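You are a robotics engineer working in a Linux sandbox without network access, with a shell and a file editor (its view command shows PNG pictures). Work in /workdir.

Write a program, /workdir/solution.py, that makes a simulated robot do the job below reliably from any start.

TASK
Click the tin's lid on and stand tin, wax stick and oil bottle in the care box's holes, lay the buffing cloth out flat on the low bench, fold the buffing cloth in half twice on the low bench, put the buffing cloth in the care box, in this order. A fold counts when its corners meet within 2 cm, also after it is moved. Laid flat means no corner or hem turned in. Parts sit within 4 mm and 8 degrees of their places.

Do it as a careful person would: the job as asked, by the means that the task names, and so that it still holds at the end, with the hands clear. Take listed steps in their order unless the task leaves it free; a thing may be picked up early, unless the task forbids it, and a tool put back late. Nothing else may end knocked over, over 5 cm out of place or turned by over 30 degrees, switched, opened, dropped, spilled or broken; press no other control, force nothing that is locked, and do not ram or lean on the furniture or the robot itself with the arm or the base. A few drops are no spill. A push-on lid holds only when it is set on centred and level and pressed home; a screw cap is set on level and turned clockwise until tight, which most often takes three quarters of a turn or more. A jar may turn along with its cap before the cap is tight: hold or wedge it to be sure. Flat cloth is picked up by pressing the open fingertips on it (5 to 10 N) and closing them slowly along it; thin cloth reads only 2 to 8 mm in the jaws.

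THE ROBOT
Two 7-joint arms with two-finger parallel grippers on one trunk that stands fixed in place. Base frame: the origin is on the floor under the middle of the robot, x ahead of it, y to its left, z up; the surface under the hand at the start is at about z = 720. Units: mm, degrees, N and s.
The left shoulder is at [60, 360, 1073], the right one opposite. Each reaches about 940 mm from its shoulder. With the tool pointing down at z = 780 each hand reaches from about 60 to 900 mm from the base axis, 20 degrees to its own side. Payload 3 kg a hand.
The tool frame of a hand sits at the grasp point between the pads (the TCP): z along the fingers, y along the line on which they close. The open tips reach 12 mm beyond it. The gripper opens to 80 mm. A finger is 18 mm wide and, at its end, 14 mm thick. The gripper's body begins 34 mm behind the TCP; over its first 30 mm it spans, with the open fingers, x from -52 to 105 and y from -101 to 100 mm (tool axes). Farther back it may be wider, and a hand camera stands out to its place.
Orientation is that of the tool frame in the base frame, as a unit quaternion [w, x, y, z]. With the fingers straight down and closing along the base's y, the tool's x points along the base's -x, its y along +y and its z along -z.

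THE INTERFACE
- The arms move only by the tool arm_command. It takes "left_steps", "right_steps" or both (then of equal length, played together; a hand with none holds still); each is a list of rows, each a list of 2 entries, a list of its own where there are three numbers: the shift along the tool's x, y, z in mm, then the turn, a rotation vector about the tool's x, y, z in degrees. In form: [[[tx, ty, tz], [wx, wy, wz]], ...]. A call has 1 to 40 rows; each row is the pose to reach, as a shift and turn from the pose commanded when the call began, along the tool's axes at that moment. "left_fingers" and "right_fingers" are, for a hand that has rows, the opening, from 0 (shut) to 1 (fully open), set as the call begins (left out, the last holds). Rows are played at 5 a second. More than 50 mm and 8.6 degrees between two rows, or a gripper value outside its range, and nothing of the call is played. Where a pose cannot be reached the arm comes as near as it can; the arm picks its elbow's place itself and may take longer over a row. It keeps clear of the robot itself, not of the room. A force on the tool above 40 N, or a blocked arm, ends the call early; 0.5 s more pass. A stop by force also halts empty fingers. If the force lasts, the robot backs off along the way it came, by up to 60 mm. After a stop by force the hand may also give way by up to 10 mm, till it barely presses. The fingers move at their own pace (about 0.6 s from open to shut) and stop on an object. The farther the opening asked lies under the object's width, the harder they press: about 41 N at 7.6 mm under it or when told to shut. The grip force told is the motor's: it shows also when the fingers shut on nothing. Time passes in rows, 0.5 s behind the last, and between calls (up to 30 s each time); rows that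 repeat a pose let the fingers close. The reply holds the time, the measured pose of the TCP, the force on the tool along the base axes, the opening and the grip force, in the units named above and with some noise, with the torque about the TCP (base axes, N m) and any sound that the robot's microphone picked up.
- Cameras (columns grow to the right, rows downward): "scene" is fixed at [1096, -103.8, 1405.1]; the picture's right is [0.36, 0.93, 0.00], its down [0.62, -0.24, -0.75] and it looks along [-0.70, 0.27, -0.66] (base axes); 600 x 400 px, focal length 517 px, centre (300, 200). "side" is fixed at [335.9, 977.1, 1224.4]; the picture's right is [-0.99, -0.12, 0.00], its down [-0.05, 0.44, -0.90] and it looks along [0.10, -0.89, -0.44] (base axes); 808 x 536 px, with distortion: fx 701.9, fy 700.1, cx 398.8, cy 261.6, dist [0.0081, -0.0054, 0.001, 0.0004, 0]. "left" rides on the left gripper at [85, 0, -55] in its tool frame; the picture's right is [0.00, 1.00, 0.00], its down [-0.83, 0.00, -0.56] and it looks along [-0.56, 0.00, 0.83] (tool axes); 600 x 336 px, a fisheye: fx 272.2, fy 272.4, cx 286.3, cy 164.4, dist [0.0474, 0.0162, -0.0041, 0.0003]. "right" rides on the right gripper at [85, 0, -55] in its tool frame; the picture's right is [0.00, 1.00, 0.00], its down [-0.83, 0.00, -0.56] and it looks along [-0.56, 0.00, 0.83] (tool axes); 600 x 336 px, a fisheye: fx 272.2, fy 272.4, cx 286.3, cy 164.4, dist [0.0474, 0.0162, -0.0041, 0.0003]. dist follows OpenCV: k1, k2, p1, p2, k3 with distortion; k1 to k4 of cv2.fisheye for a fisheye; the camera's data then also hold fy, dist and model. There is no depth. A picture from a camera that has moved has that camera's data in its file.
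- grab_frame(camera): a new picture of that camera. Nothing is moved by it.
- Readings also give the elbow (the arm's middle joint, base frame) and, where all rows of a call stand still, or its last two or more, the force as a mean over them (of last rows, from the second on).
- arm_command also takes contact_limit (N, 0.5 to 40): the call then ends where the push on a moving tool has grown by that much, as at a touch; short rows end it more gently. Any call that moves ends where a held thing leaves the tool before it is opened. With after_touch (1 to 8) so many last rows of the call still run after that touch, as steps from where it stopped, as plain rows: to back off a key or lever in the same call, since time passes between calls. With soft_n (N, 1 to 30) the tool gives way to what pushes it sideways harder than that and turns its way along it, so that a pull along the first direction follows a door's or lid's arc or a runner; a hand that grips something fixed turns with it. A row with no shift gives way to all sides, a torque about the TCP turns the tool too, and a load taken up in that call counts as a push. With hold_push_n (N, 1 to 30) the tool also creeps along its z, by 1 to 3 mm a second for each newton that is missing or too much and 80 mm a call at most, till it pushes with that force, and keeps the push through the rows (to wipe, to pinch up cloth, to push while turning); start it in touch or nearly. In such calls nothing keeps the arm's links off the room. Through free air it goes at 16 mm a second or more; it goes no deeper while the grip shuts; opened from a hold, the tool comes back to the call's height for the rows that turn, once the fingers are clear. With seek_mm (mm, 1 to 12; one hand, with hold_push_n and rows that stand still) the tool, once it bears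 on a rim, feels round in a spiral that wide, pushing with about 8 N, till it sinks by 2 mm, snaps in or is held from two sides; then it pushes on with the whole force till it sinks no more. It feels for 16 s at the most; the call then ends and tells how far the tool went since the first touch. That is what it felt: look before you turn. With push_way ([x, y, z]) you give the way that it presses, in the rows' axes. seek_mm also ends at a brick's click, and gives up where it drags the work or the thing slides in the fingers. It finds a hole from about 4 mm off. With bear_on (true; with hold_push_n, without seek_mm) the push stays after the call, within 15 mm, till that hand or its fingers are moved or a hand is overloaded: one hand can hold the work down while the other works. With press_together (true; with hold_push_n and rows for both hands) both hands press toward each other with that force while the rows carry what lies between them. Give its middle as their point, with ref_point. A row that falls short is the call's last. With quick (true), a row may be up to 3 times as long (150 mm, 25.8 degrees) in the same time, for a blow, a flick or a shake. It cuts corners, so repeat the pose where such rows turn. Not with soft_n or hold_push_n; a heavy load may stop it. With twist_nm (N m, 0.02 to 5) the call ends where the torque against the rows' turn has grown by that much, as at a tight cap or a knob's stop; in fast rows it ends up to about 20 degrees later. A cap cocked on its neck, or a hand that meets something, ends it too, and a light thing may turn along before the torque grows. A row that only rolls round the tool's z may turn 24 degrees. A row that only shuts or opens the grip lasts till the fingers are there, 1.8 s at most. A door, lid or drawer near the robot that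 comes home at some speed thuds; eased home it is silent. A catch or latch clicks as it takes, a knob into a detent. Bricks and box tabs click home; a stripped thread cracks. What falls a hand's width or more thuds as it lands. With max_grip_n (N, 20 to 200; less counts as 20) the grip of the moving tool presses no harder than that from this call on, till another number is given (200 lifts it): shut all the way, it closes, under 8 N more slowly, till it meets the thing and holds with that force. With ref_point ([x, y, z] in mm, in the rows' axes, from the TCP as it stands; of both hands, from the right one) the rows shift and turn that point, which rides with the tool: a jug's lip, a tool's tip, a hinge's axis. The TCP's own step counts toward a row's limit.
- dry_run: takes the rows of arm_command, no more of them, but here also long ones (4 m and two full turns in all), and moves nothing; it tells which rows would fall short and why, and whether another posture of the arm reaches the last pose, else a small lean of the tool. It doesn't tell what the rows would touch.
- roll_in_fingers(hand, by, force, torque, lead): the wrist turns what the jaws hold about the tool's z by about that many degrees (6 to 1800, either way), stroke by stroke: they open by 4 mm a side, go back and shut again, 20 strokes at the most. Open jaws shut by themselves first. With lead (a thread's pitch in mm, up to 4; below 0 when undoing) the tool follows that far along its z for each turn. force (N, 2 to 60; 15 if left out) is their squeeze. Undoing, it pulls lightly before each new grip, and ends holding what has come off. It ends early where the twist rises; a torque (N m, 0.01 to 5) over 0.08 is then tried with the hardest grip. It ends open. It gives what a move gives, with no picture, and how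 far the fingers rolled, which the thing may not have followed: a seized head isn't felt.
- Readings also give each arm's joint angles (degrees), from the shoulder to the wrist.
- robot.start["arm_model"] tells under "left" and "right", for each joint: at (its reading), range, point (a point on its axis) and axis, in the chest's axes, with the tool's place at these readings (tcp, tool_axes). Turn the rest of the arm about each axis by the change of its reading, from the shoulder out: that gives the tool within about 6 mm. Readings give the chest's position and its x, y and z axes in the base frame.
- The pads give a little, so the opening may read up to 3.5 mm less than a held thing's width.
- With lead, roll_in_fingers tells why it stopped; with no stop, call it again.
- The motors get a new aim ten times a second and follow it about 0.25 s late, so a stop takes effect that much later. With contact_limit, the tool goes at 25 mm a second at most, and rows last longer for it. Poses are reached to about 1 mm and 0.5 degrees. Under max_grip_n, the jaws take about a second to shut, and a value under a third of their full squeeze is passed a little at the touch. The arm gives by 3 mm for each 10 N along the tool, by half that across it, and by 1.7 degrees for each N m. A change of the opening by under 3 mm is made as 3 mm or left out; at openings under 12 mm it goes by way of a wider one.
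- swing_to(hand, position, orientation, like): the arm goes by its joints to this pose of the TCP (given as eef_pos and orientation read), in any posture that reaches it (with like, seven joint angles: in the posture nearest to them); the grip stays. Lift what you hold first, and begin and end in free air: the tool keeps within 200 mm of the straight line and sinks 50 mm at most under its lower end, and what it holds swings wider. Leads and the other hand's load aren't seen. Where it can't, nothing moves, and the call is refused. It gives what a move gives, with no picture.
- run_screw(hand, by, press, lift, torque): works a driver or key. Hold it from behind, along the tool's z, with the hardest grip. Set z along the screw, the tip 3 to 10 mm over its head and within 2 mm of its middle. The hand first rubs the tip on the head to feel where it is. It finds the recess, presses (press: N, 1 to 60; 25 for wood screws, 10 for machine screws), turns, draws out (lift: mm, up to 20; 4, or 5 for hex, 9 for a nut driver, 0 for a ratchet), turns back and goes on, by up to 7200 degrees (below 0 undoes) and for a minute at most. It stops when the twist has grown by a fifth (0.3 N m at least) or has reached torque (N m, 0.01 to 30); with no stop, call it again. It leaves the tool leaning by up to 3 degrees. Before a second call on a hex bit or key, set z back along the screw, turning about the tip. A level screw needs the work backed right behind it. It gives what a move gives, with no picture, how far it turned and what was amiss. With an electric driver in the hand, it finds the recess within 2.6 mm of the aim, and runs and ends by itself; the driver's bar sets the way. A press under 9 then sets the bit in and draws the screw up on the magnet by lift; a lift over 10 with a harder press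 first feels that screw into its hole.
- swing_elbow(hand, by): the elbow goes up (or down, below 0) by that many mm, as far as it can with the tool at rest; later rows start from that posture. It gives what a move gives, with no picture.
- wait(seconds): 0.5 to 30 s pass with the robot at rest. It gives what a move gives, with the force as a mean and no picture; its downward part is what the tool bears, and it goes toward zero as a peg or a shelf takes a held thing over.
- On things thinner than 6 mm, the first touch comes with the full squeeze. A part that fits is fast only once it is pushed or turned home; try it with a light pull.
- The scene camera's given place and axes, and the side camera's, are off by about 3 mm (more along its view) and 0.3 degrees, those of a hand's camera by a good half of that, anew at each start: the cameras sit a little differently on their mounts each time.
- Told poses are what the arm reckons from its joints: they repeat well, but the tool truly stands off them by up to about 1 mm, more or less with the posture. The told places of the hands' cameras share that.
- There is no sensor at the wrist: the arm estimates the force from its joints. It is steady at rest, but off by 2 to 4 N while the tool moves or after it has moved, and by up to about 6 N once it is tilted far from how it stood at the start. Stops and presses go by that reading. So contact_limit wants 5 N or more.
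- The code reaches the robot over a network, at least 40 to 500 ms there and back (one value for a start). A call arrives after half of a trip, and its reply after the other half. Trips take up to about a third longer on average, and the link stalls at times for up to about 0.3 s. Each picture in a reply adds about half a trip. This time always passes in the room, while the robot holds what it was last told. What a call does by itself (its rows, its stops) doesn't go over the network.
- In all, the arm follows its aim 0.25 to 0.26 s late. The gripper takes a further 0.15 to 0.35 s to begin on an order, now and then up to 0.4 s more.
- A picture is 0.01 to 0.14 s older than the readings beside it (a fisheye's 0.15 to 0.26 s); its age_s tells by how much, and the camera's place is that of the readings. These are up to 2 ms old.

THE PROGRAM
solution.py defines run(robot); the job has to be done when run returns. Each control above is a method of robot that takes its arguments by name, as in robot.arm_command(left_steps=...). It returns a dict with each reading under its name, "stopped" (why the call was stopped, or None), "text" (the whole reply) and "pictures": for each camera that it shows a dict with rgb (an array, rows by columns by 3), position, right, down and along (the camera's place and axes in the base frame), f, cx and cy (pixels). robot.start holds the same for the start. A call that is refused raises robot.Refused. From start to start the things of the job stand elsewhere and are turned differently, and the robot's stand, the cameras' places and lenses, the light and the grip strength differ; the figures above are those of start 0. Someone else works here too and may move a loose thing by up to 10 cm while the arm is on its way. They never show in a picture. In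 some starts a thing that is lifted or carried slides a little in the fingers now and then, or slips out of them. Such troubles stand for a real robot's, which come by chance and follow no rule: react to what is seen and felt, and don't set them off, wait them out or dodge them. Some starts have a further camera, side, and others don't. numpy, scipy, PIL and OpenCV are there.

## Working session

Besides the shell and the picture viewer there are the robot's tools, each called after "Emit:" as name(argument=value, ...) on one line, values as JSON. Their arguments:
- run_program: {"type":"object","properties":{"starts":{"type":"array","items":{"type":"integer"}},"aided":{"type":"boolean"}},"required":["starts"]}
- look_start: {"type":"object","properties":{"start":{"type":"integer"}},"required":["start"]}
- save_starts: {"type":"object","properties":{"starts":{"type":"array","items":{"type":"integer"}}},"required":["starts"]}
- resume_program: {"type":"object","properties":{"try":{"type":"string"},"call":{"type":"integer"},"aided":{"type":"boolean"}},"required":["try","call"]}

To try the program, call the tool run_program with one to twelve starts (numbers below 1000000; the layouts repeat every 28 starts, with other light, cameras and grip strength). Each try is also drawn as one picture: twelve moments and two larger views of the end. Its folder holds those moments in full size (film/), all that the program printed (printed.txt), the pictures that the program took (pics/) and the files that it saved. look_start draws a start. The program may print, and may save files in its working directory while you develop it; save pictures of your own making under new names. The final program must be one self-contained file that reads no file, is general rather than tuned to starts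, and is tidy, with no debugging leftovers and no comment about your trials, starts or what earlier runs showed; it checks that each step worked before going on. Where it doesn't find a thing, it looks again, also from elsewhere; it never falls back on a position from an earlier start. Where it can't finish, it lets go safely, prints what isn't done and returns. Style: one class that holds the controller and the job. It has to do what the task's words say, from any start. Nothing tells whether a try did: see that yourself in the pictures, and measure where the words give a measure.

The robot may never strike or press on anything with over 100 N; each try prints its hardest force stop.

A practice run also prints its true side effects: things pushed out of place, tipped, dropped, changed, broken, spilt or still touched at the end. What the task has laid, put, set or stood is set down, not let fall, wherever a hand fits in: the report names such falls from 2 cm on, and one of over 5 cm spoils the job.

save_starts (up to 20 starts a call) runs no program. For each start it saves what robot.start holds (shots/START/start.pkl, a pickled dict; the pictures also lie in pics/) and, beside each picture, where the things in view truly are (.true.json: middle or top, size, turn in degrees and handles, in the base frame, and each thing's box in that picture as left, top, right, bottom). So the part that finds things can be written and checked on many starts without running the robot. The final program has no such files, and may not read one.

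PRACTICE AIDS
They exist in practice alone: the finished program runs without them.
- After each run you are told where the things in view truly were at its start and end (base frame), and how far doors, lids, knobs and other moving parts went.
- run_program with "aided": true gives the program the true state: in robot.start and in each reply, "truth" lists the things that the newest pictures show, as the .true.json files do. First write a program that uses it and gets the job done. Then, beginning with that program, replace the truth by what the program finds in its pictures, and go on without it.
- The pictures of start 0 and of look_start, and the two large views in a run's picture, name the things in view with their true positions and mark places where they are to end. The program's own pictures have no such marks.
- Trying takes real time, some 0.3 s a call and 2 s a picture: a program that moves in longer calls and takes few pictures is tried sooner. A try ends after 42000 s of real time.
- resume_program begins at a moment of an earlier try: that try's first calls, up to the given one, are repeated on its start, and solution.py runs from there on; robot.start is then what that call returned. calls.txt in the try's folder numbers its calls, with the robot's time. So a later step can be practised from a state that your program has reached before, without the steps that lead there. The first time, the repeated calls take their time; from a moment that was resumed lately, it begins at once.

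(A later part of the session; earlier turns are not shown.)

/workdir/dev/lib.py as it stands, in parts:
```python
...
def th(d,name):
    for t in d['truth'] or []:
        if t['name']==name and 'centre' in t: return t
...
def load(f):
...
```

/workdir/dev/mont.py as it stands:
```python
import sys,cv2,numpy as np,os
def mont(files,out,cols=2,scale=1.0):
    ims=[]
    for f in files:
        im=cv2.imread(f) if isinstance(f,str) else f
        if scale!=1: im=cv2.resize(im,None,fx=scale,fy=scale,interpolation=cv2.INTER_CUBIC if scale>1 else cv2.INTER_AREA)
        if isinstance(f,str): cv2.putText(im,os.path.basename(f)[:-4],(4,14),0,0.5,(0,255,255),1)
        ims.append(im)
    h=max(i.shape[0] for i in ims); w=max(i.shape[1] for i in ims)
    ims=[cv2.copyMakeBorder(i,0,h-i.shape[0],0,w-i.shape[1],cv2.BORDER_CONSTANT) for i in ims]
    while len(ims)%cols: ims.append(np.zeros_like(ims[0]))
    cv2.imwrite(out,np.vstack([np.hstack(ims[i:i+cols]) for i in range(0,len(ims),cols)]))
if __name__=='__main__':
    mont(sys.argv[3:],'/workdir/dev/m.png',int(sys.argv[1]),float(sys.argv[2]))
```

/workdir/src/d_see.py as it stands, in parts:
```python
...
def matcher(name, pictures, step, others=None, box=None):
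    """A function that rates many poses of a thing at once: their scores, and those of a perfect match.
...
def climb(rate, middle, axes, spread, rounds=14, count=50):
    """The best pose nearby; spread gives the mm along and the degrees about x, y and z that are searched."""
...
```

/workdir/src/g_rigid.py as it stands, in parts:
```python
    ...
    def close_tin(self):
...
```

View /workdir/dev/m.png

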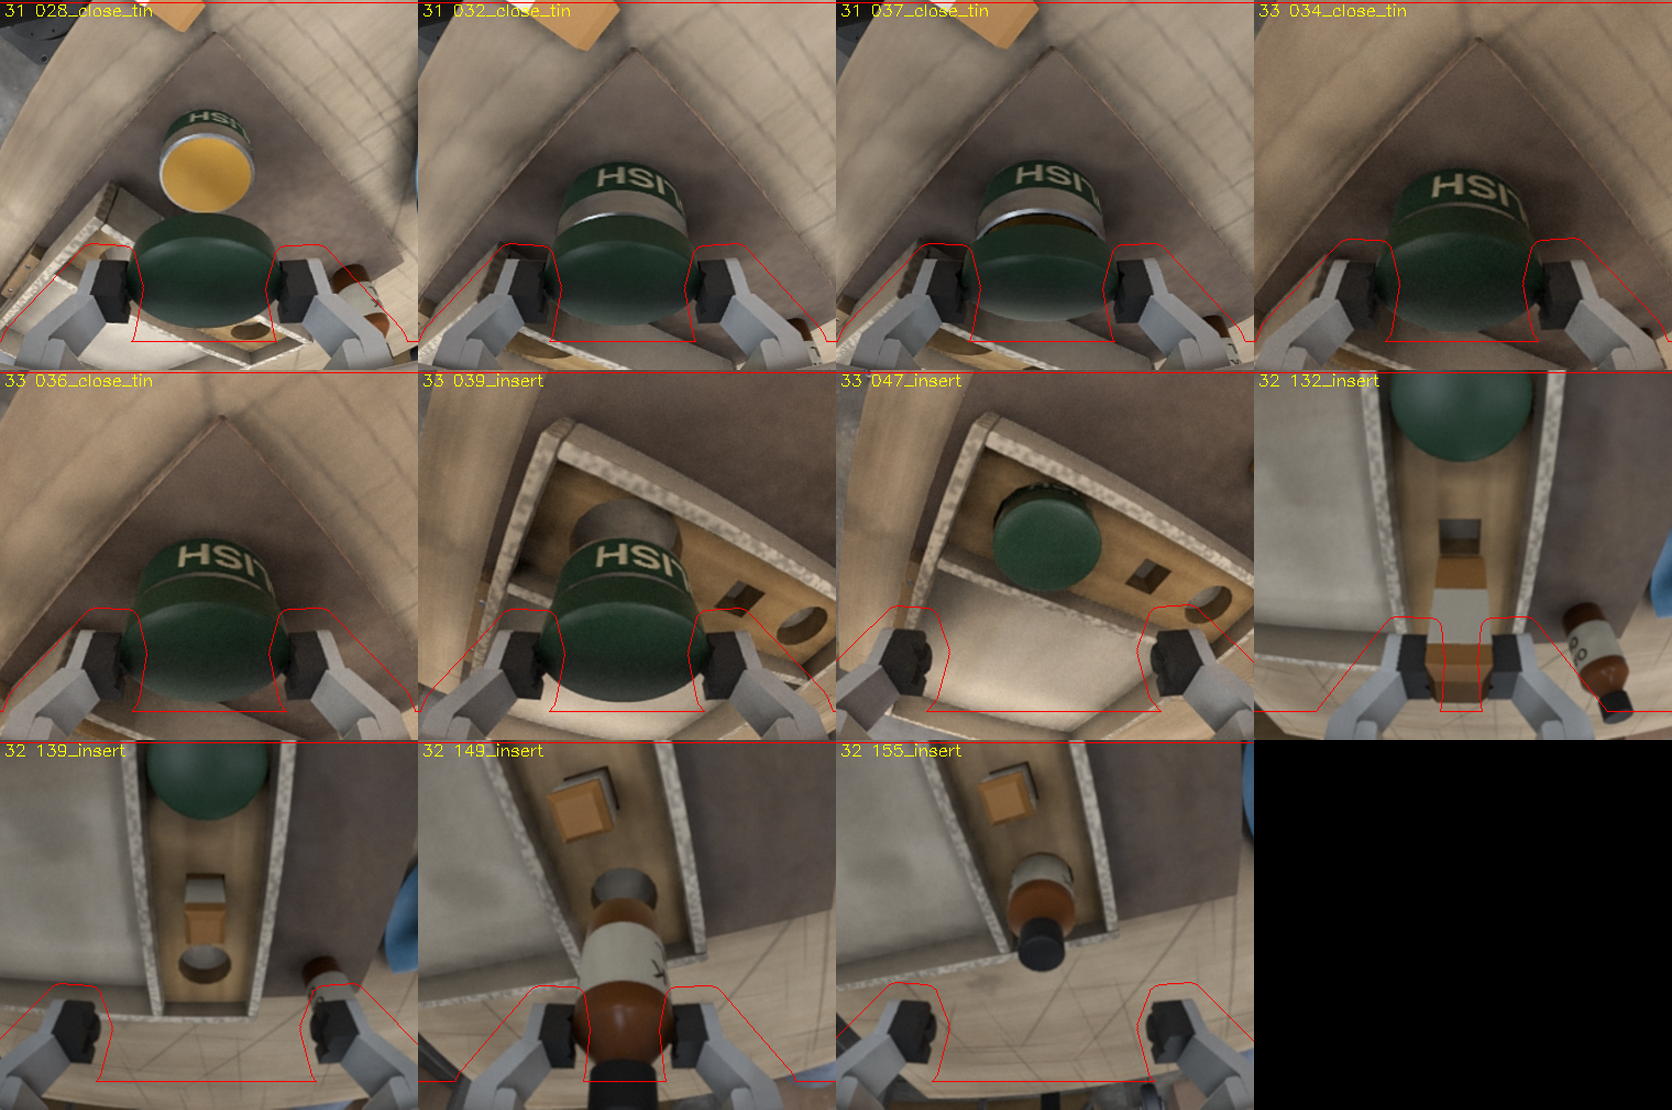

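```bash
cd /workdir; grep -A16 "chose" runs/008_start31/log.txt | head -22 | cut -c1-125; cat > dev/e7.py <<'E'
exec(open('/workdir/dev/lib.py').read())
for s in (28,30,31,32,33,48,51):
    fs=sorted(glob.glob(f'runs/008_start{s}/p*close_tin.pkl'))
    o=str(s)
    for f in fs[:2]:
        d=load(f); P,R=d['pose']; l=th(d,'polish lid'); t=th(d,'polish tin')
        o+=f" lid in tool {((l['centre']-P)@R).round(1)} tin {((t['centre']-P)@R).round(1)}"
    d=load(fs[0]); P,R=d['pose']; L_=d['load']
    for sp in ((2,0,2,0,0,0),(2,2,2,4,4,0)):
        rate=matcher('lid',[d['pic']],1.5)
        r=climb(lambda m,a:rate(P+m@R.T,R@a),L_['middle'],L_['axes'],sp)
        o+=f" | fit {r.middle.round(1)} ax {np.degrees(r.axes[:2,2]).round()} m{r.match:.2f}"
    print(o,'load',L_['middle'].round(1))
E
python dev/e7.py
```

```text
   chose 3 gap 7.4 side 135
  #20 l t=38.3 rt=76 n=14  at [487. 188. 810.] err [ 0.  0. -0.] 0.1 F [1. 0. 1.] op 80.1 J [-18, 21, 35, 143, -32, 23, 0]  {
  #21 picture left pick t[410, 188, 754]/0 l[488, 188, 743]/0 s[322, 234, 730]/90 b[600, 188, 783]/0
    confirm lid [486.2 188.6 743. ] tilt 0 az -98 match 0.83 err [-1.8  0.6  0. ] true tilt 0
  #22 l t=40.4 rt=80 n=3  at [486. 189. 784.] err [0.2 0.3 0.5] 0.3 F [-0. -1.  2.] op 73.0 J [-14, 25, 30, 142, -37, 20, 4] 
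  #23 l t=41.8 rt=83 n=2  at [486. 188. 784.] err [ 0.1 -0.2 -0.2] 0.3 F [-1. -0.  2.] op 73.0 J [-13, 25, 29, 142, -38, 20, 
  #24 l t=43.9 rt=86 n=4 contac at [487. 188. 752.] err [ 0.4 -0.7 -0.1] 0.3 F [ 1. -0.  2.] op 73.0 J [-10, 30, 24, 139, -44
  #25 l t=45.7 rt=91 n=3  at [486. 188. 752.] err [-0.1  0.1 -0.2] 0.0 F [ 1. -0.  2.] op 53.7 J [-10, 30, 24, 139, -44, 17, 
   chose 0 gap 8.0 side 135
  #27 l t=48.8 rt=103 n=9  at [410. 187. 843.] err [ 0.   0.2 -0.2] 0.2 F [1. 0. 1.] op 53.7 J [-28, 5, 52, 158, -10, 20, -11
  #28 picture left close_tin t[410, 188, 754]/0 l[411, 186, 834]/0 s[322, 234, 730]/90 b[600, 188, 783]/0
    confirm open tin [410.2 187.8 754. ] tilt 0 az -14 match 0.49 err [ 0.2 -0.2  0. ] true tilt 0
  #29 l t=51.1 rt=112 n=4  at [410. 188. 793.] err [-0.8  0.4 -0.3] 0.2 F [-1. -0.  1.] op 53.7 J [-17, 17, 34, 154, -40, 15,
  #30 l t=52.4 rt=117 n=2  at [411. 187. 794.] err [ 0.2 -0.  -0.1] 0.2 F [-0. -1.  2.] op 53.7 J [-17, 17, 34, 154, -40, 15,
  #31 l t=54.4 rt=123 n=8 contac at [411. 188. 785.] err [ 0.3  0.2 13.3] 0.2 F [-1. -1.  1.] op 53.7 J [-14, 19, 31, 153, -4
   lid touch [0.3 0.2 9.3]
  #32 picture left close_tin t[410, 188, 754]/0 l[412, 187, 776]/3 s[322, 234, 730]/90 b[600, 188, 783]/0
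  #33 l t=57.4 rt=140 n=8 hold_p at [411. 187. 781.] err [ 0.4 -0.5 -4. ] 0.4 F [-3.  2. 28.] op 53.7 J [-13, 20, 29, 153, -4
   lid pressed [ 0.7 -0.3  5.3] , 1.0]]
  #34 picture left close_tin t[410, 188, 754]/0 l[412, 186, 773]/11 s[322, 234, 730]/90 b[600, 188, 783]/0
  #35 l t=59.6 rt=152 n=16 contac at [412. 187. 781.] err [ 0.1 -0.3 15.7] 0.2 F [ 1. -2.  4.] op 53.7 J [-12, 20, 29, 153, -
   lid forced [ 0.8 -0.6  5. ] so far: 1, the hardest at 41 N
28 lid in tool [1.5 0.  9.5] tin [ 1.2 -0.5 90.5] lid in tool [ 2.1  0.4 10.4] tin [ 2.1  0.5 26.4] | fit [-1.4  0.   9.4] ax [-0. -0.] m0.91 | fit [-10.9   0.3  20.8] ax [21. -0.] m0.89 load [ 0.5  0.  10. ]
30 lid in tool [ 1.  -0.1  9.6] tin [ 3.  -0.2 88.6] lid in tool [ 1.4 -0.2  9.8] tin [ 1.4 -0.1 25.8] | fit [-2.3  0.  11.4] ax [0. 0.] m0.98 | fit [-8.3 -0.2 18.3] ax [12.  1.] m0.95 load [0.5 0.  9.2]
31 lid in tool [-1.1  0.1  9. ] tin [ 1.1  0.8 89. ] lid in tool [-1.1  0.4  9. ] tin [ 1.1 -0.4 31. ] | fit [-5.9  0.  14.5] ax [-0.  0.] m0.97 | fit [-10.8  -0.6  19.6] ax [8. 1.] m0.96 load [0.6 0.  8.7]
32 lid in tool [0.6 0.6 9. ] tin [ 2.7  2.7 88. ] lid in tool [1.  0.3 9.3] tin [ 1.   0.3 25.3] | fit [-3.7  0.  12.8] ax [0. 0.] m0.94 | fit [-12.3  -0.3  23.4] ax [20. -1.] m0.89 load [0.1 0.  8.7]
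33 lid in tool [-0.1 -0.8  8.8] tin [-1.3  0.6 91.8] lid in tool [ 0.2 -0.6  9.3] tin [ 0.3 -0.7 25.3] | fit [-1.4  0.   9.1] ax [0. 0.] m0.94 | fit [-9.8 -0.9 20.1] ax [24.  4.] m0.91 load [ 0.4 -0.   9. ]
48 lid in tool [-0.5 -0.   8.7] tin [-0.9  0.9 90.7] lid in tool [-1.   0.8  9.7] tin [-1.   0.9 25.7] | fit [-3.6  0.  11.2] ax [-0. -0.] m0.97 | fit [-9.6 -0.9 18.3] ax [12.  1.] m0.94 load [-0.4  0.   9.3]
51 lid in tool [1.1 0.3 9.2] tin [ 1.1  0.3 89.2] lid in tool [1.4 0.1 9.7] tin [ 1.4  0.1 25.7] | fit [-2.5  0.  12.1] ax [0. 0.] m0.93 | fit [-10.5  -0.8  22.4] ax [18.  4.] m0.92 load [0.5 0.  9.4]
```

```bash
cd /workdir && ls src dev runs | head -150 && wc -l src/*.py
```

```text
dev:
base0.py
base1.py
build.sh
cam.py
crop.py
e1.py
e2.py
e3.py
e4.py
e5.py
e6.py
e7.py
f3.py
fake.py
fake2.py
k2.py
k3.py
kin.py
lib.py
m.png
mont.py
r1.py
scene_0.png
scene_1.png
scene_2.png
show.py
summ.py
t1.py
t2.py
t3.py
t4.py
tmp
train.py
v1.py
v2.py
v3.py
v4.py
v5.py

runs:
003_start4
004_start0
005_start0
005_start5
005_start6
006_start0
006_start1
006_start10
006_start11
006_start13
006_start14
006_start4
006_start5
006_start6
006_start7
007_start19
007_start2
007_start20
007_start22
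007_start23
007_start3
007_start4
007_start7
008_start28
008_start30
008_start31
008_start32
008_start33
008_start35
008_start47
008_start48
008_start51

src:
a_head.py
b_colours.py
c_geom.py
c_geom2.py
d_see.py
f_ctl.py
g_rigid.py
z_dev.py
   37 src/a_head.py
    4 src/b_colours.py
   56 src/c_geom.py
   43 src/c_geom2.py
  235 src/d_see.py
  130 src/f_ctl.py
  277 src/g_rigid.py
   32 src/z_dev.py
  814 total
```

```bash
cd /workdir && cat src/a_head.py src/b_colours.py src/c_geom.py src/c_geom2.py src/d_see.py
```

```text
"""Packs a wood care box: lid on the tin; tin, wax stick and oil bottle into their holes;
the buffing cloth laid flat, folded twice and put in. Units: mm, degrees, N; base frame."""
from functools import lru_cache
from types import SimpleNamespace

import cv2
import numpy as np
from scipy.optimize import minimize
from scipy.spatial.transform import Rotation

UP = np.array([0.0, 0.0, 1.0])
SHOULDER = {'left': np.array([60.0, 360.0]), 'right': np.array([60.0, -360.0])}
CAMERA_AT = np.array([85.0, 0.0, -55.0])
CAMERA_ALONG = np.array([-0.5616, 0.0, 0.8275])

# Heights of the bench, the board and the parts of the box.
BENCH, BOARD, FLOOR, INSERT, RIM = 720.0, 737.0, 743.0, 761.0, 777.0

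# Holes in the box's own frame: x, y and half the width.
HOLES = {'tin': (-65.5, 116.0, 27.8), 'stick': (9.8, 116.0, 11.3), 'bottle': (72.0, 116.0, 19.4)}

# Outlines from the middle of the foot to the middle of the top: radius, height and colour up to there.
PROFILES = {
    'lid': [(27.5, 0, 'green'), (27.5, 11, 'green'), (0, 12, 'green')],
    'bottle': [(18, 0, 'glass'), (18, 18, 'glass'), (18, 53, 'grey'), (18, 65, 'glass'), (15, 72, 'glass'),
               (9.5, 77, 'glass'), (9.5, 92, 'cap'), (0, 92, 'cap')],
    'open tin': [(26, 0, 'mirror'), (26, 3, 'grey'), (26, 22, 'green'), (26, 34, 'grey'), (24, 34, 'grey'),
                 (0, 34, 'polish')],
    'tin': [(26, 0, 'mirror'), (26, 3, 'grey'), (26, 22, 'green'), (26, 24, 'grey'), (27.5, 24, 'green'),
            (27.5, 35, 'green'), (0, 36, 'green')],
    'stick': [(10, 0, 'wax'), (10, 23, 'wax'), (10, 50, 'grey'), (10, 57, 'wax'), (7.5, 62, 'wax'), (0, 62, 'wax')],
}
TELLTALES = {'lid': ('green',), 'bottle': ('glass',), 'open tin': ('polish', 'green'), 'tin': ('green',),
             'stick': ('wax',)}

# How high over a thing's foot the grasp point goes.
GRIP_HEIGHT = {'lid': 15, 'bottle': 65, 'open tin': 26, 'tin': 38, 'stick': 54}

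# Hue, its tolerance and the least saturation, all measured from the colour of the bench.
COLOURS = {'polish': (-76, 11, 0.3), 'wax': (-58, 11, 0.23), 'glass': (-44, 13, 0.18), 'green': (190, 38, 0.15),
           'cap': (124, 30, 0.13), 'cloth': (143, 16, 0.33)}


def unit(v):
    return np.asarray(v, float) / np.linalg.norm(v)


def turn(axis, degrees):
    return Rotation.from_rotvec(unit(axis) * degrees, degrees=True).as_matrix()


def heading(degrees):
    return np.array([np.cos(np.radians(degrees)), np.sin(np.radians(degrees)), 0.0])


def azimuth(v):
    return np.degrees(np.arctan2(v[1], v[0]))


def wrap(degrees, period=360):
    return (degrees + period / 2) % period - period / 2


def angle_between(a, b):
    return np.degrees(Rotation.from_matrix(a.T @ b).magnitude())


def at(xy, z):
    return np.array([xy[0], xy[1], z], float)


def tool(camera_side, lean=0.0, toward=None):
    """Fingers down with the camera toward an azimuth; the tips then lean toward another (default: the same)."""
    down = np.column_stack([heading(camera_side), heading(camera_side - 90), -UP])
    return turn(heading((camera_side if toward is None else toward) - 90), lean) @ down


def project(picture, points):
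    """Pixels (column, row) of points in a hand camera's fisheye picture."""
    axes = np.array([picture['right'], picture['down'], picture['along']], np.float32)
    c = (points - picture['position']).astype(np.float32) @ axes.T
    r = np.hypot(c[..., 0], c[..., 1]) + 1e-6
    t = np.arctan2(r, c[..., 2])
    k1, k2, k3, k4 = (float(k) for k in picture['dist'])
    t2 = t * t
    s = t * (1 + t2 * (k1 + t2 * (k2 + t2 * (k3 + t2 * k4)))) / r
    return np.stack([picture['cx'] + picture['f'] * c[..., 0] * s, picture['cy'] + picture['fy'] * c[..., 1] * s], -1)


def sample(image, pixels):
    return cv2.remap(image, pixels.astype(np.float32), None, cv2.INTER_LINEAR)


def grid(low, high, z, step):
    """Points of a level plane; rows run along x and columns along y."""
    x, y = np.meshgrid(np.arange(low[0], high[0], step), np.arange(low[1], high[1], step), indexing='ij')
    return np.stack([x, y, np.full(x.shape, float(z))], -1)


def twist(hand, position, axes):
    """Splits a tool's turn into its lean (a rotation vector) and its camera's azimuth, unwound as the wrist needs."""
    normal = np.cross(-UP, axes[:, 2])
    lean = normal / max(np.linalg.norm(normal), 1e-9) * np.degrees(np.arccos(np.clip(-axes[2, 2], -1, 1)))
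    side = azimuth(Rotation.from_rotvec(-lean, degrees=True).apply(axes[:, 0]))
    middle = wrist_middle(hand, position)
    return lean, middle + wrap(side - middle)


def wrist_middle(hand, position):
    """The camera's azimuth with the last joint in the middle of its range."""
    return azimuth(position[:2] - SHOULDER[hand]) + (135 if hand == 'left' else 225)


def rows_needed(hand, start, end, step, pace):
    (lean0, side0), (lean1, side1) = twist(hand, *start), twist(hand, *end)
    degrees = np.linalg.norm(lean1 - lean0) + abs(side1 - side0)
    return max(1, int(np.ceil(max(np.linalg.norm(end[0] - start[0]) / step, degrees / pace))))


def between(hand, start, end, count):
    (lean0, side0), (lean1, side1) = twist(hand, *start), twist(hand, *end)
    return [(start[0] + t * (end[0] - start[0]),
             Rotation.from_rotvec(lean0 + t * (lean1 - lean0), degrees=True).as_matrix()
             @ tool(side0 + t * (side1 - side0))) for t in np.arange(1, count + 1) / count]


def raised(pose, by):
    return pose[0] + by * UP, pose[1]


def hand_gap(pose, opening, points):
    """The least distance between some points and the hand, which is taken as a few boxes."""
    half = opening / 2
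    boxes = np.array([[(-23, 0, -100), (23, 101, -34)], [(-52, 0, -84), (-22, 17, -44)],
                      [(72, 0, -85), (112, 22, -47)], [(-55, 0, -280), (55, 55, -100)],
                      [(-9, half, -12), (9, half + 14, 12)], [(-11, half, -34), (11, half + 27, -12)]])
    local = (points - pose[0]) @ pose[1]
    local[:, 1] = abs(local[:, 1])
    beyond = np.maximum(np.maximum(boxes[:, :1] - local, local - boxes[:, 1:]), 0)
    return np.linalg.norm(beyond, axis=2).min()


def tint(rgb):
    """log(red / green) and log(blue / green) of each pixel."""
    logs = np.log(cv2.GaussianBlur(rgb.astype(np.float32), (0, 0), 0.6) + 6)
    return logs[..., [0, 2]] - logs[..., 1:2]


def bench_tint(picture):
    """The tint of the bench's wood in this camera: the commonest warm one among the light pixels on the bench."""
    pixels = project(picture, grid((350, -300), (900, 700), BENCH, 8))
    tints, light = sample(tint(picture['rgb']), pixels), sample(picture['rgb'], pixels).mean(2)
    seen = (light > 0) & (pixels[..., 1] < 220)
    tints = tints[seen & (light >= np.median(light[seen]))]
    warm = tints[tints[:, 0] - tints[:, 1] >= np.median(tints[:, 0] - tints[:, 1])]
    return np.median(warm, 0)


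def prepare(picture, white, pose, opening):
    """The picture with its tints, and with a mask of the pixels that the hand itself does not cover."""
    clear = np.zeros(picture['rgb'].shape[:2], np.float32)
    clear[2:-25, 2:-2] = 1
    for side in (-1, 1):
        finger = [(x, side * (opening / 2 + y), z) for x in (-10, 10)
                  for y, z in ((0, 12), (13, 12), (0, -8), (28, -22), (28, -34), (12, -34))]
        hull = cv2.convexHull(project(picture, np.array(finger) @ pose[1].T + pose[0]).round().astype(np.int32))
        cv2.fillConvexPoly(clear, hull, 0)
        cv2.polylines(clear, [hull], True, 0, 13)
    return dict(picture, clear=clear, tint=tint(picture['rgb']) - white)


def evidence(picture, colour):
    """From -1 (no) to 1 (yes) for each pixel: has it this colour? Greys are common, so they count for less."""
    if colour not in picture:
        u, v = picture['tint'][..., 0], picture['tint'][..., 1]
        if colour in ('grey', 'mirror'):
            doubt = np.clip(-0.5 * (u + 0.025), -0.012, 0.012) if colour == 'grey' else 0
            margin = np.minimum(0.24 - np.hypot(u + 0.07, v - 0.07), doubt)
        else:
            hue, tolerance, least = COLOURS[colour]
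            saturation = np.hypot(u, v)
            off = np.abs(wrap(np.degrees(np.arctan2(v, u)) - hue))
            margin = np.minimum(saturation - least, np.radians(tolerance - off) * saturation)
        picture[colour] = (np.clip(margin / 0.04, -1, 1) * picture['clear']).astype(np.float32)
    return picture[colour]


@lru_cache(maxsize=None)
def surface(name, step):
    """Points on a thing, about its middle, with their normals (as long as their areas) and colours."""
    points, normals, colours = [], [], []
    r0, z0 = 0, 0
    for r1, z1, colour in PROFILES[name]:
        rings = int(np.ceil(np.hypot(r1 - r0, z1 - z0) / step))
        for t in (np.arange(rings) + 0.5) / rings:
            r, z = r0 + t * (r1 - r0), z0 + t * (z1 - z0)
            count = 4 * int(np.ceil(r * 1.8 / step))
            for k in np.arange(count) + 0.5:
                if name == 'stick':
                    side, along = divmod(4 * k / count, 1)
                    out = heading(90 * side)
                    point, girth = r * (out + (2 * along - 1) * heading(90 * side + 90)), 8 * r
                else:
                    out = heading(360 * k / count)
                    point, girth = r * out, 2 * np.pi * r
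                points.append(point + (z - height(name) / 2) * UP)
                normals.append(((z1 - z0) * out + (r0 - r1) * UP) * girth / count / rings)
                colours.append(colour)
        r0, z0 = r1, z1
    return np.array(points, np.float32), np.array(normals, np.float32), np.array(colours)


def height(name):
    return PROFILES[name][-1][1]


def radius(name):
    return PROFILES[name][0][0]


def outside(name, pose, step=4):
    return surface(name, step)[0] @ pose.axes.T + pose.middle


def tilt(pose):
    return np.degrees(np.arccos(np.clip(pose.axes[2, 2], -1, 1)))


def terrain(box, points):
    """Height of the bench, the board or the box under these points."""
    x, y = np.moveaxis((points - box.middle) @ box.axes, -1, 0)[:2]
    z = np.where((abs(x) < 135) & (abs(y - 50) < 220), BOARD, BENCH)
    z = np.where((abs(x) < 120) & (abs(y) < 157.5), RIM, z)
    z = np.where((abs(x) < 112) & (abs(y + 37) < 112.5), FLOOR, z)
    z = np.where((abs(x) < 112) & (abs(y - 116) < 33.5), INSERT, z)
    for hole_x, hole_y, half in HOLES.values():
        z = np.where(np.hypot(x - hole_x, y - hole_y) < half + 5, FLOOR, z)
    return z


def squat(name):
    return height(name) < 2 * radius(name)


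def matcher(name, pictures, step, others=None, box=None):
    """A function that rates many poses of a thing at once: their scores, and those of a perfect match.
    What other things cover does not count, and with a box given a pose must rest on something."""
    points, normals, colours = surface(name, step)
    kinds, kind = np.unique(colours, return_inverse=True)
    stacks = []
    for picture in pictures:
        most = np.ones_like(picture['clear'])
        for other, pose in (others or {}).items():
            hull = cv2.convexHull(project(picture, outside(other, pose)).round().astype(np.int32))
            cv2.fillConvexPoly(most, hull, -0.2)
            cv2.polylines(most, [hull], True, -0.2, 3)
        stacks.append(np.vstack([cv2.GaussianBlur(np.minimum(evidence(picture, k), most), (0, 0), 0.3 + 0.3 * step)
                                 for k in kinds]))

    def rate(middles, axes):
        axes = axes.astype(np.float32).transpose(0, 2, 1)
        where, facing = points @ axes + middles[:, None].astype(np.float32), normals @ axes
        score, best = 0, 0
        for picture, stack in zip(pictures, stacks):
            rows, columns = picture['clear'].shape
            sight = picture['position'].astype(np.float32) - where
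            distance = np.linalg.norm(picture['position'] - middles, axis=1, keepdims=True)
            area = np.maximum(np.einsum('ijk,ijk->ij', facing, sight), 0) * picture['f'] ** 2 / distance ** 3
            pixels = np.clip(project(picture, where), 0, (columns - 1, rows - 1)).astype(np.float32)
            best += (area * sample(picture['clear'], pixels)).sum(1)
            pixels[..., 1] += rows * kind
            score += (area * sample(stack, pixels)).sum(1)
        if box:
            gaps = np.sort(where[:, ::3, 2] - terrain(box, where[:, ::3]), axis=1)
            score -= 0.02 * best * (np.clip(gaps[:, 0] - 5, 0, 20) + np.clip(-gaps[:, gaps.shape[1] // 12] - 4, 0, 20))
        return score, best
    return rate


def climb(rate, middle, axes, spread, rounds=14, count=50):
    """The best pose nearby; spread gives the mm along and the degrees about x, y and z that are searched."""
    random = np.random.default_rng(0)
    mean, covariance = np.zeros(6), np.eye(6)
    for _ in range(rounds):
        tries = random.multivariate_normal(mean, covariance, count)
        steps = tries * spread
        turns = Rotation.from_rotvec(steps[:, 3:], degrees=True).as_matrix()
        good = tries[np.argsort(-rate(middle + steps[:, :3], turns @ axes)[0])[:count // 5]]
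        covariance = 0.4 * covariance + 0.6 * (good - mean).T @ (good - mean) / len(good)
        mean = good.mean(0)
    mean = mean * spread
    middle, axes = middle + mean[:3], Rotation.from_rotvec(mean[3:], degrees=True).as_matrix() @ axes
    score, best = (value[0] for value in rate(middle[None], axes[None]))
    return SimpleNamespace(middle=middle, axes=axes, score=score, match=score / max(best, 100))


def search(name, pictures, box, others):
    """Finds a thing, standing, leaning or lying, in pictures taken from two places or more."""
    plane = grid(box.middle - (230, 230, 0), box.middle + (400, 650, 0), BOARD + 15, 3)
    peaks = []
    for colour in TELLTALES[name]:
        for picture in pictures[:2]:
            heat = np.maximum(sample(evidence(picture, colour), project(picture, plane)), 0)
            heat = cv2.GaussianBlur(heat, (0, 0), 3)
            spots = np.argwhere((heat == cv2.dilate(heat, np.ones((13, 13)))) & (heat > 0.15))
            peaks += [plane[i, j] for i, j in sorted(spots, key=lambda s: -heat[s[0], s[1]])[:10]]
    random = np.random.default_rng(0)
    rough, rate = matcher(name, pictures, 8, others, box), matcher(name, pictures, 4, others, box)
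    found = []
    for lean in (0, 30, 90, 180) if squat(name) else (0, 90):
        guesses = []
        for peak in peaks:
            axes = Rotation.from_euler('ZY', [(a, lean) for a in random.uniform(0, 360, 150)], degrees=True).as_matrix()
            middles = peak + random.normal(0, 0.12 * height(name) + 6, (150, 3))
            middles[:, 2] = terrain(box, middles) + (radius(name) if lean == 90 else height(name) / 2)
            score = rough(middles, axes)[0]
            guesses.append((score.max(), middles[score.argmax()], axes[score.argmax()]))
        for _, middle, axes in sorted(guesses, key=lambda guess: -guess[0])[:3]:
            pose = climb(rate, middle, axes, (6, 6, 4, 12, 12, 20) if lean % 180 else (6, 6, 4, 0, 0, 20))
            if lean == 0 or (tilt(pose) > 15 if squat(name) else 50 < tilt(pose) < 130):
                found.append((pose.score * (1.15 if lean == 0 else 1), pose))
    return max(found, key=lambda entry: entry[0], default=(0, None))[1]


def warmth(picture):
    """High on the wood round the holes, low in them."""
    return picture['rgb'].astype(np.float32) @ np.array([1, 0, -0.7], np.float32)


def spot_box(picture):
    """The box's rough pose, by the pattern of its holes; None if it is not in the picture."""
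    plane = grid((200, -500), (900, 600), INSERT, 2)
    view = sample(warmth(picture), project(picture, plane))
    patch = grid((-130, -70), (130, 70), 0, 2)
    best = 0.45, None
    for yaw in range(-30, 31, 3):
        axes = turn(UP, yaw)
        x, y, _ = np.moveaxis(patch @ axes, -1, 0)
        wood = (abs(x) < 112) & (abs(y) < 33)
        for hole_x, _, half in HOLES.values():
            wood &= np.hypot(x - hole_x, y) > half
        likeness = cv2.matchTemplate(view, wood.astype(np.float32), cv2.TM_CCOEFF_NORMED)
        i, j = np.unravel_index(likeness.argmax(), likeness.shape)
        if likeness[i, j] > best[0]:
            middle = plane[i, j] + (130, 70, 0) - HOLES['tin'][1] * axes[:, 1]
            best = likeness[i, j], SimpleNamespace(middle=at(middle, 0), axes=axes)
    return best[1]


def fit_box(pictures, box):
    """Fits the rims of the holes in pictures taken with the hand turned differently.
    Gives the box's pose, how far the camera sits off its told place, and the contrast at the rims."""
    rims, normals = [], []
    for name, (x, y, half) in HOLES.items():
        for angle in np.arange(0, 360, 7.5) + 3.75:
            normal = heading(90 * round(angle / 90) if name == 'stick' else angle)
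            rims.append((x, y, INSERT) + half * heading(angle) / (heading(angle) @ normal))
            normals.append(normal)
    rims, normals = np.array(rims), np.array(normals)

    def contrast(v, images, width):
        total = 0
        for picture, image in zip(pictures, images):
            sides = np.stack([rims + width * normals, rims - width * normals]) @ turn(UP, v[2]).T + at(v, 0)
            outer, inner = sample(image, project(picture, sides - v[3] * picture['right'] - v[4] * picture['down']))
            total += np.tanh((outer - inner) / 50).mean()
        return total / len(pictures)

    v = np.array([*box.middle[:2], azimuth(box.axes[:, 0]), 0, 0])
    for width in (4, 2, 1):
        images = [cv2.GaussianBlur(warmth(picture), (0, 0), 0.7 * width) for picture in pictures]
        fit = minimize(lambda w: -contrast(w, images, width), v, method='Nelder-Mead',
                       options={'initial_simplex': v + np.vstack([np.zeros(5), np.eye(5) * width / 2]), 'xatol': 0.03})
        v = fit.x
    return SimpleNamespace(middle=at(v, 0), axes=turn(UP, v[2])), v[3:], -fit.fun
```

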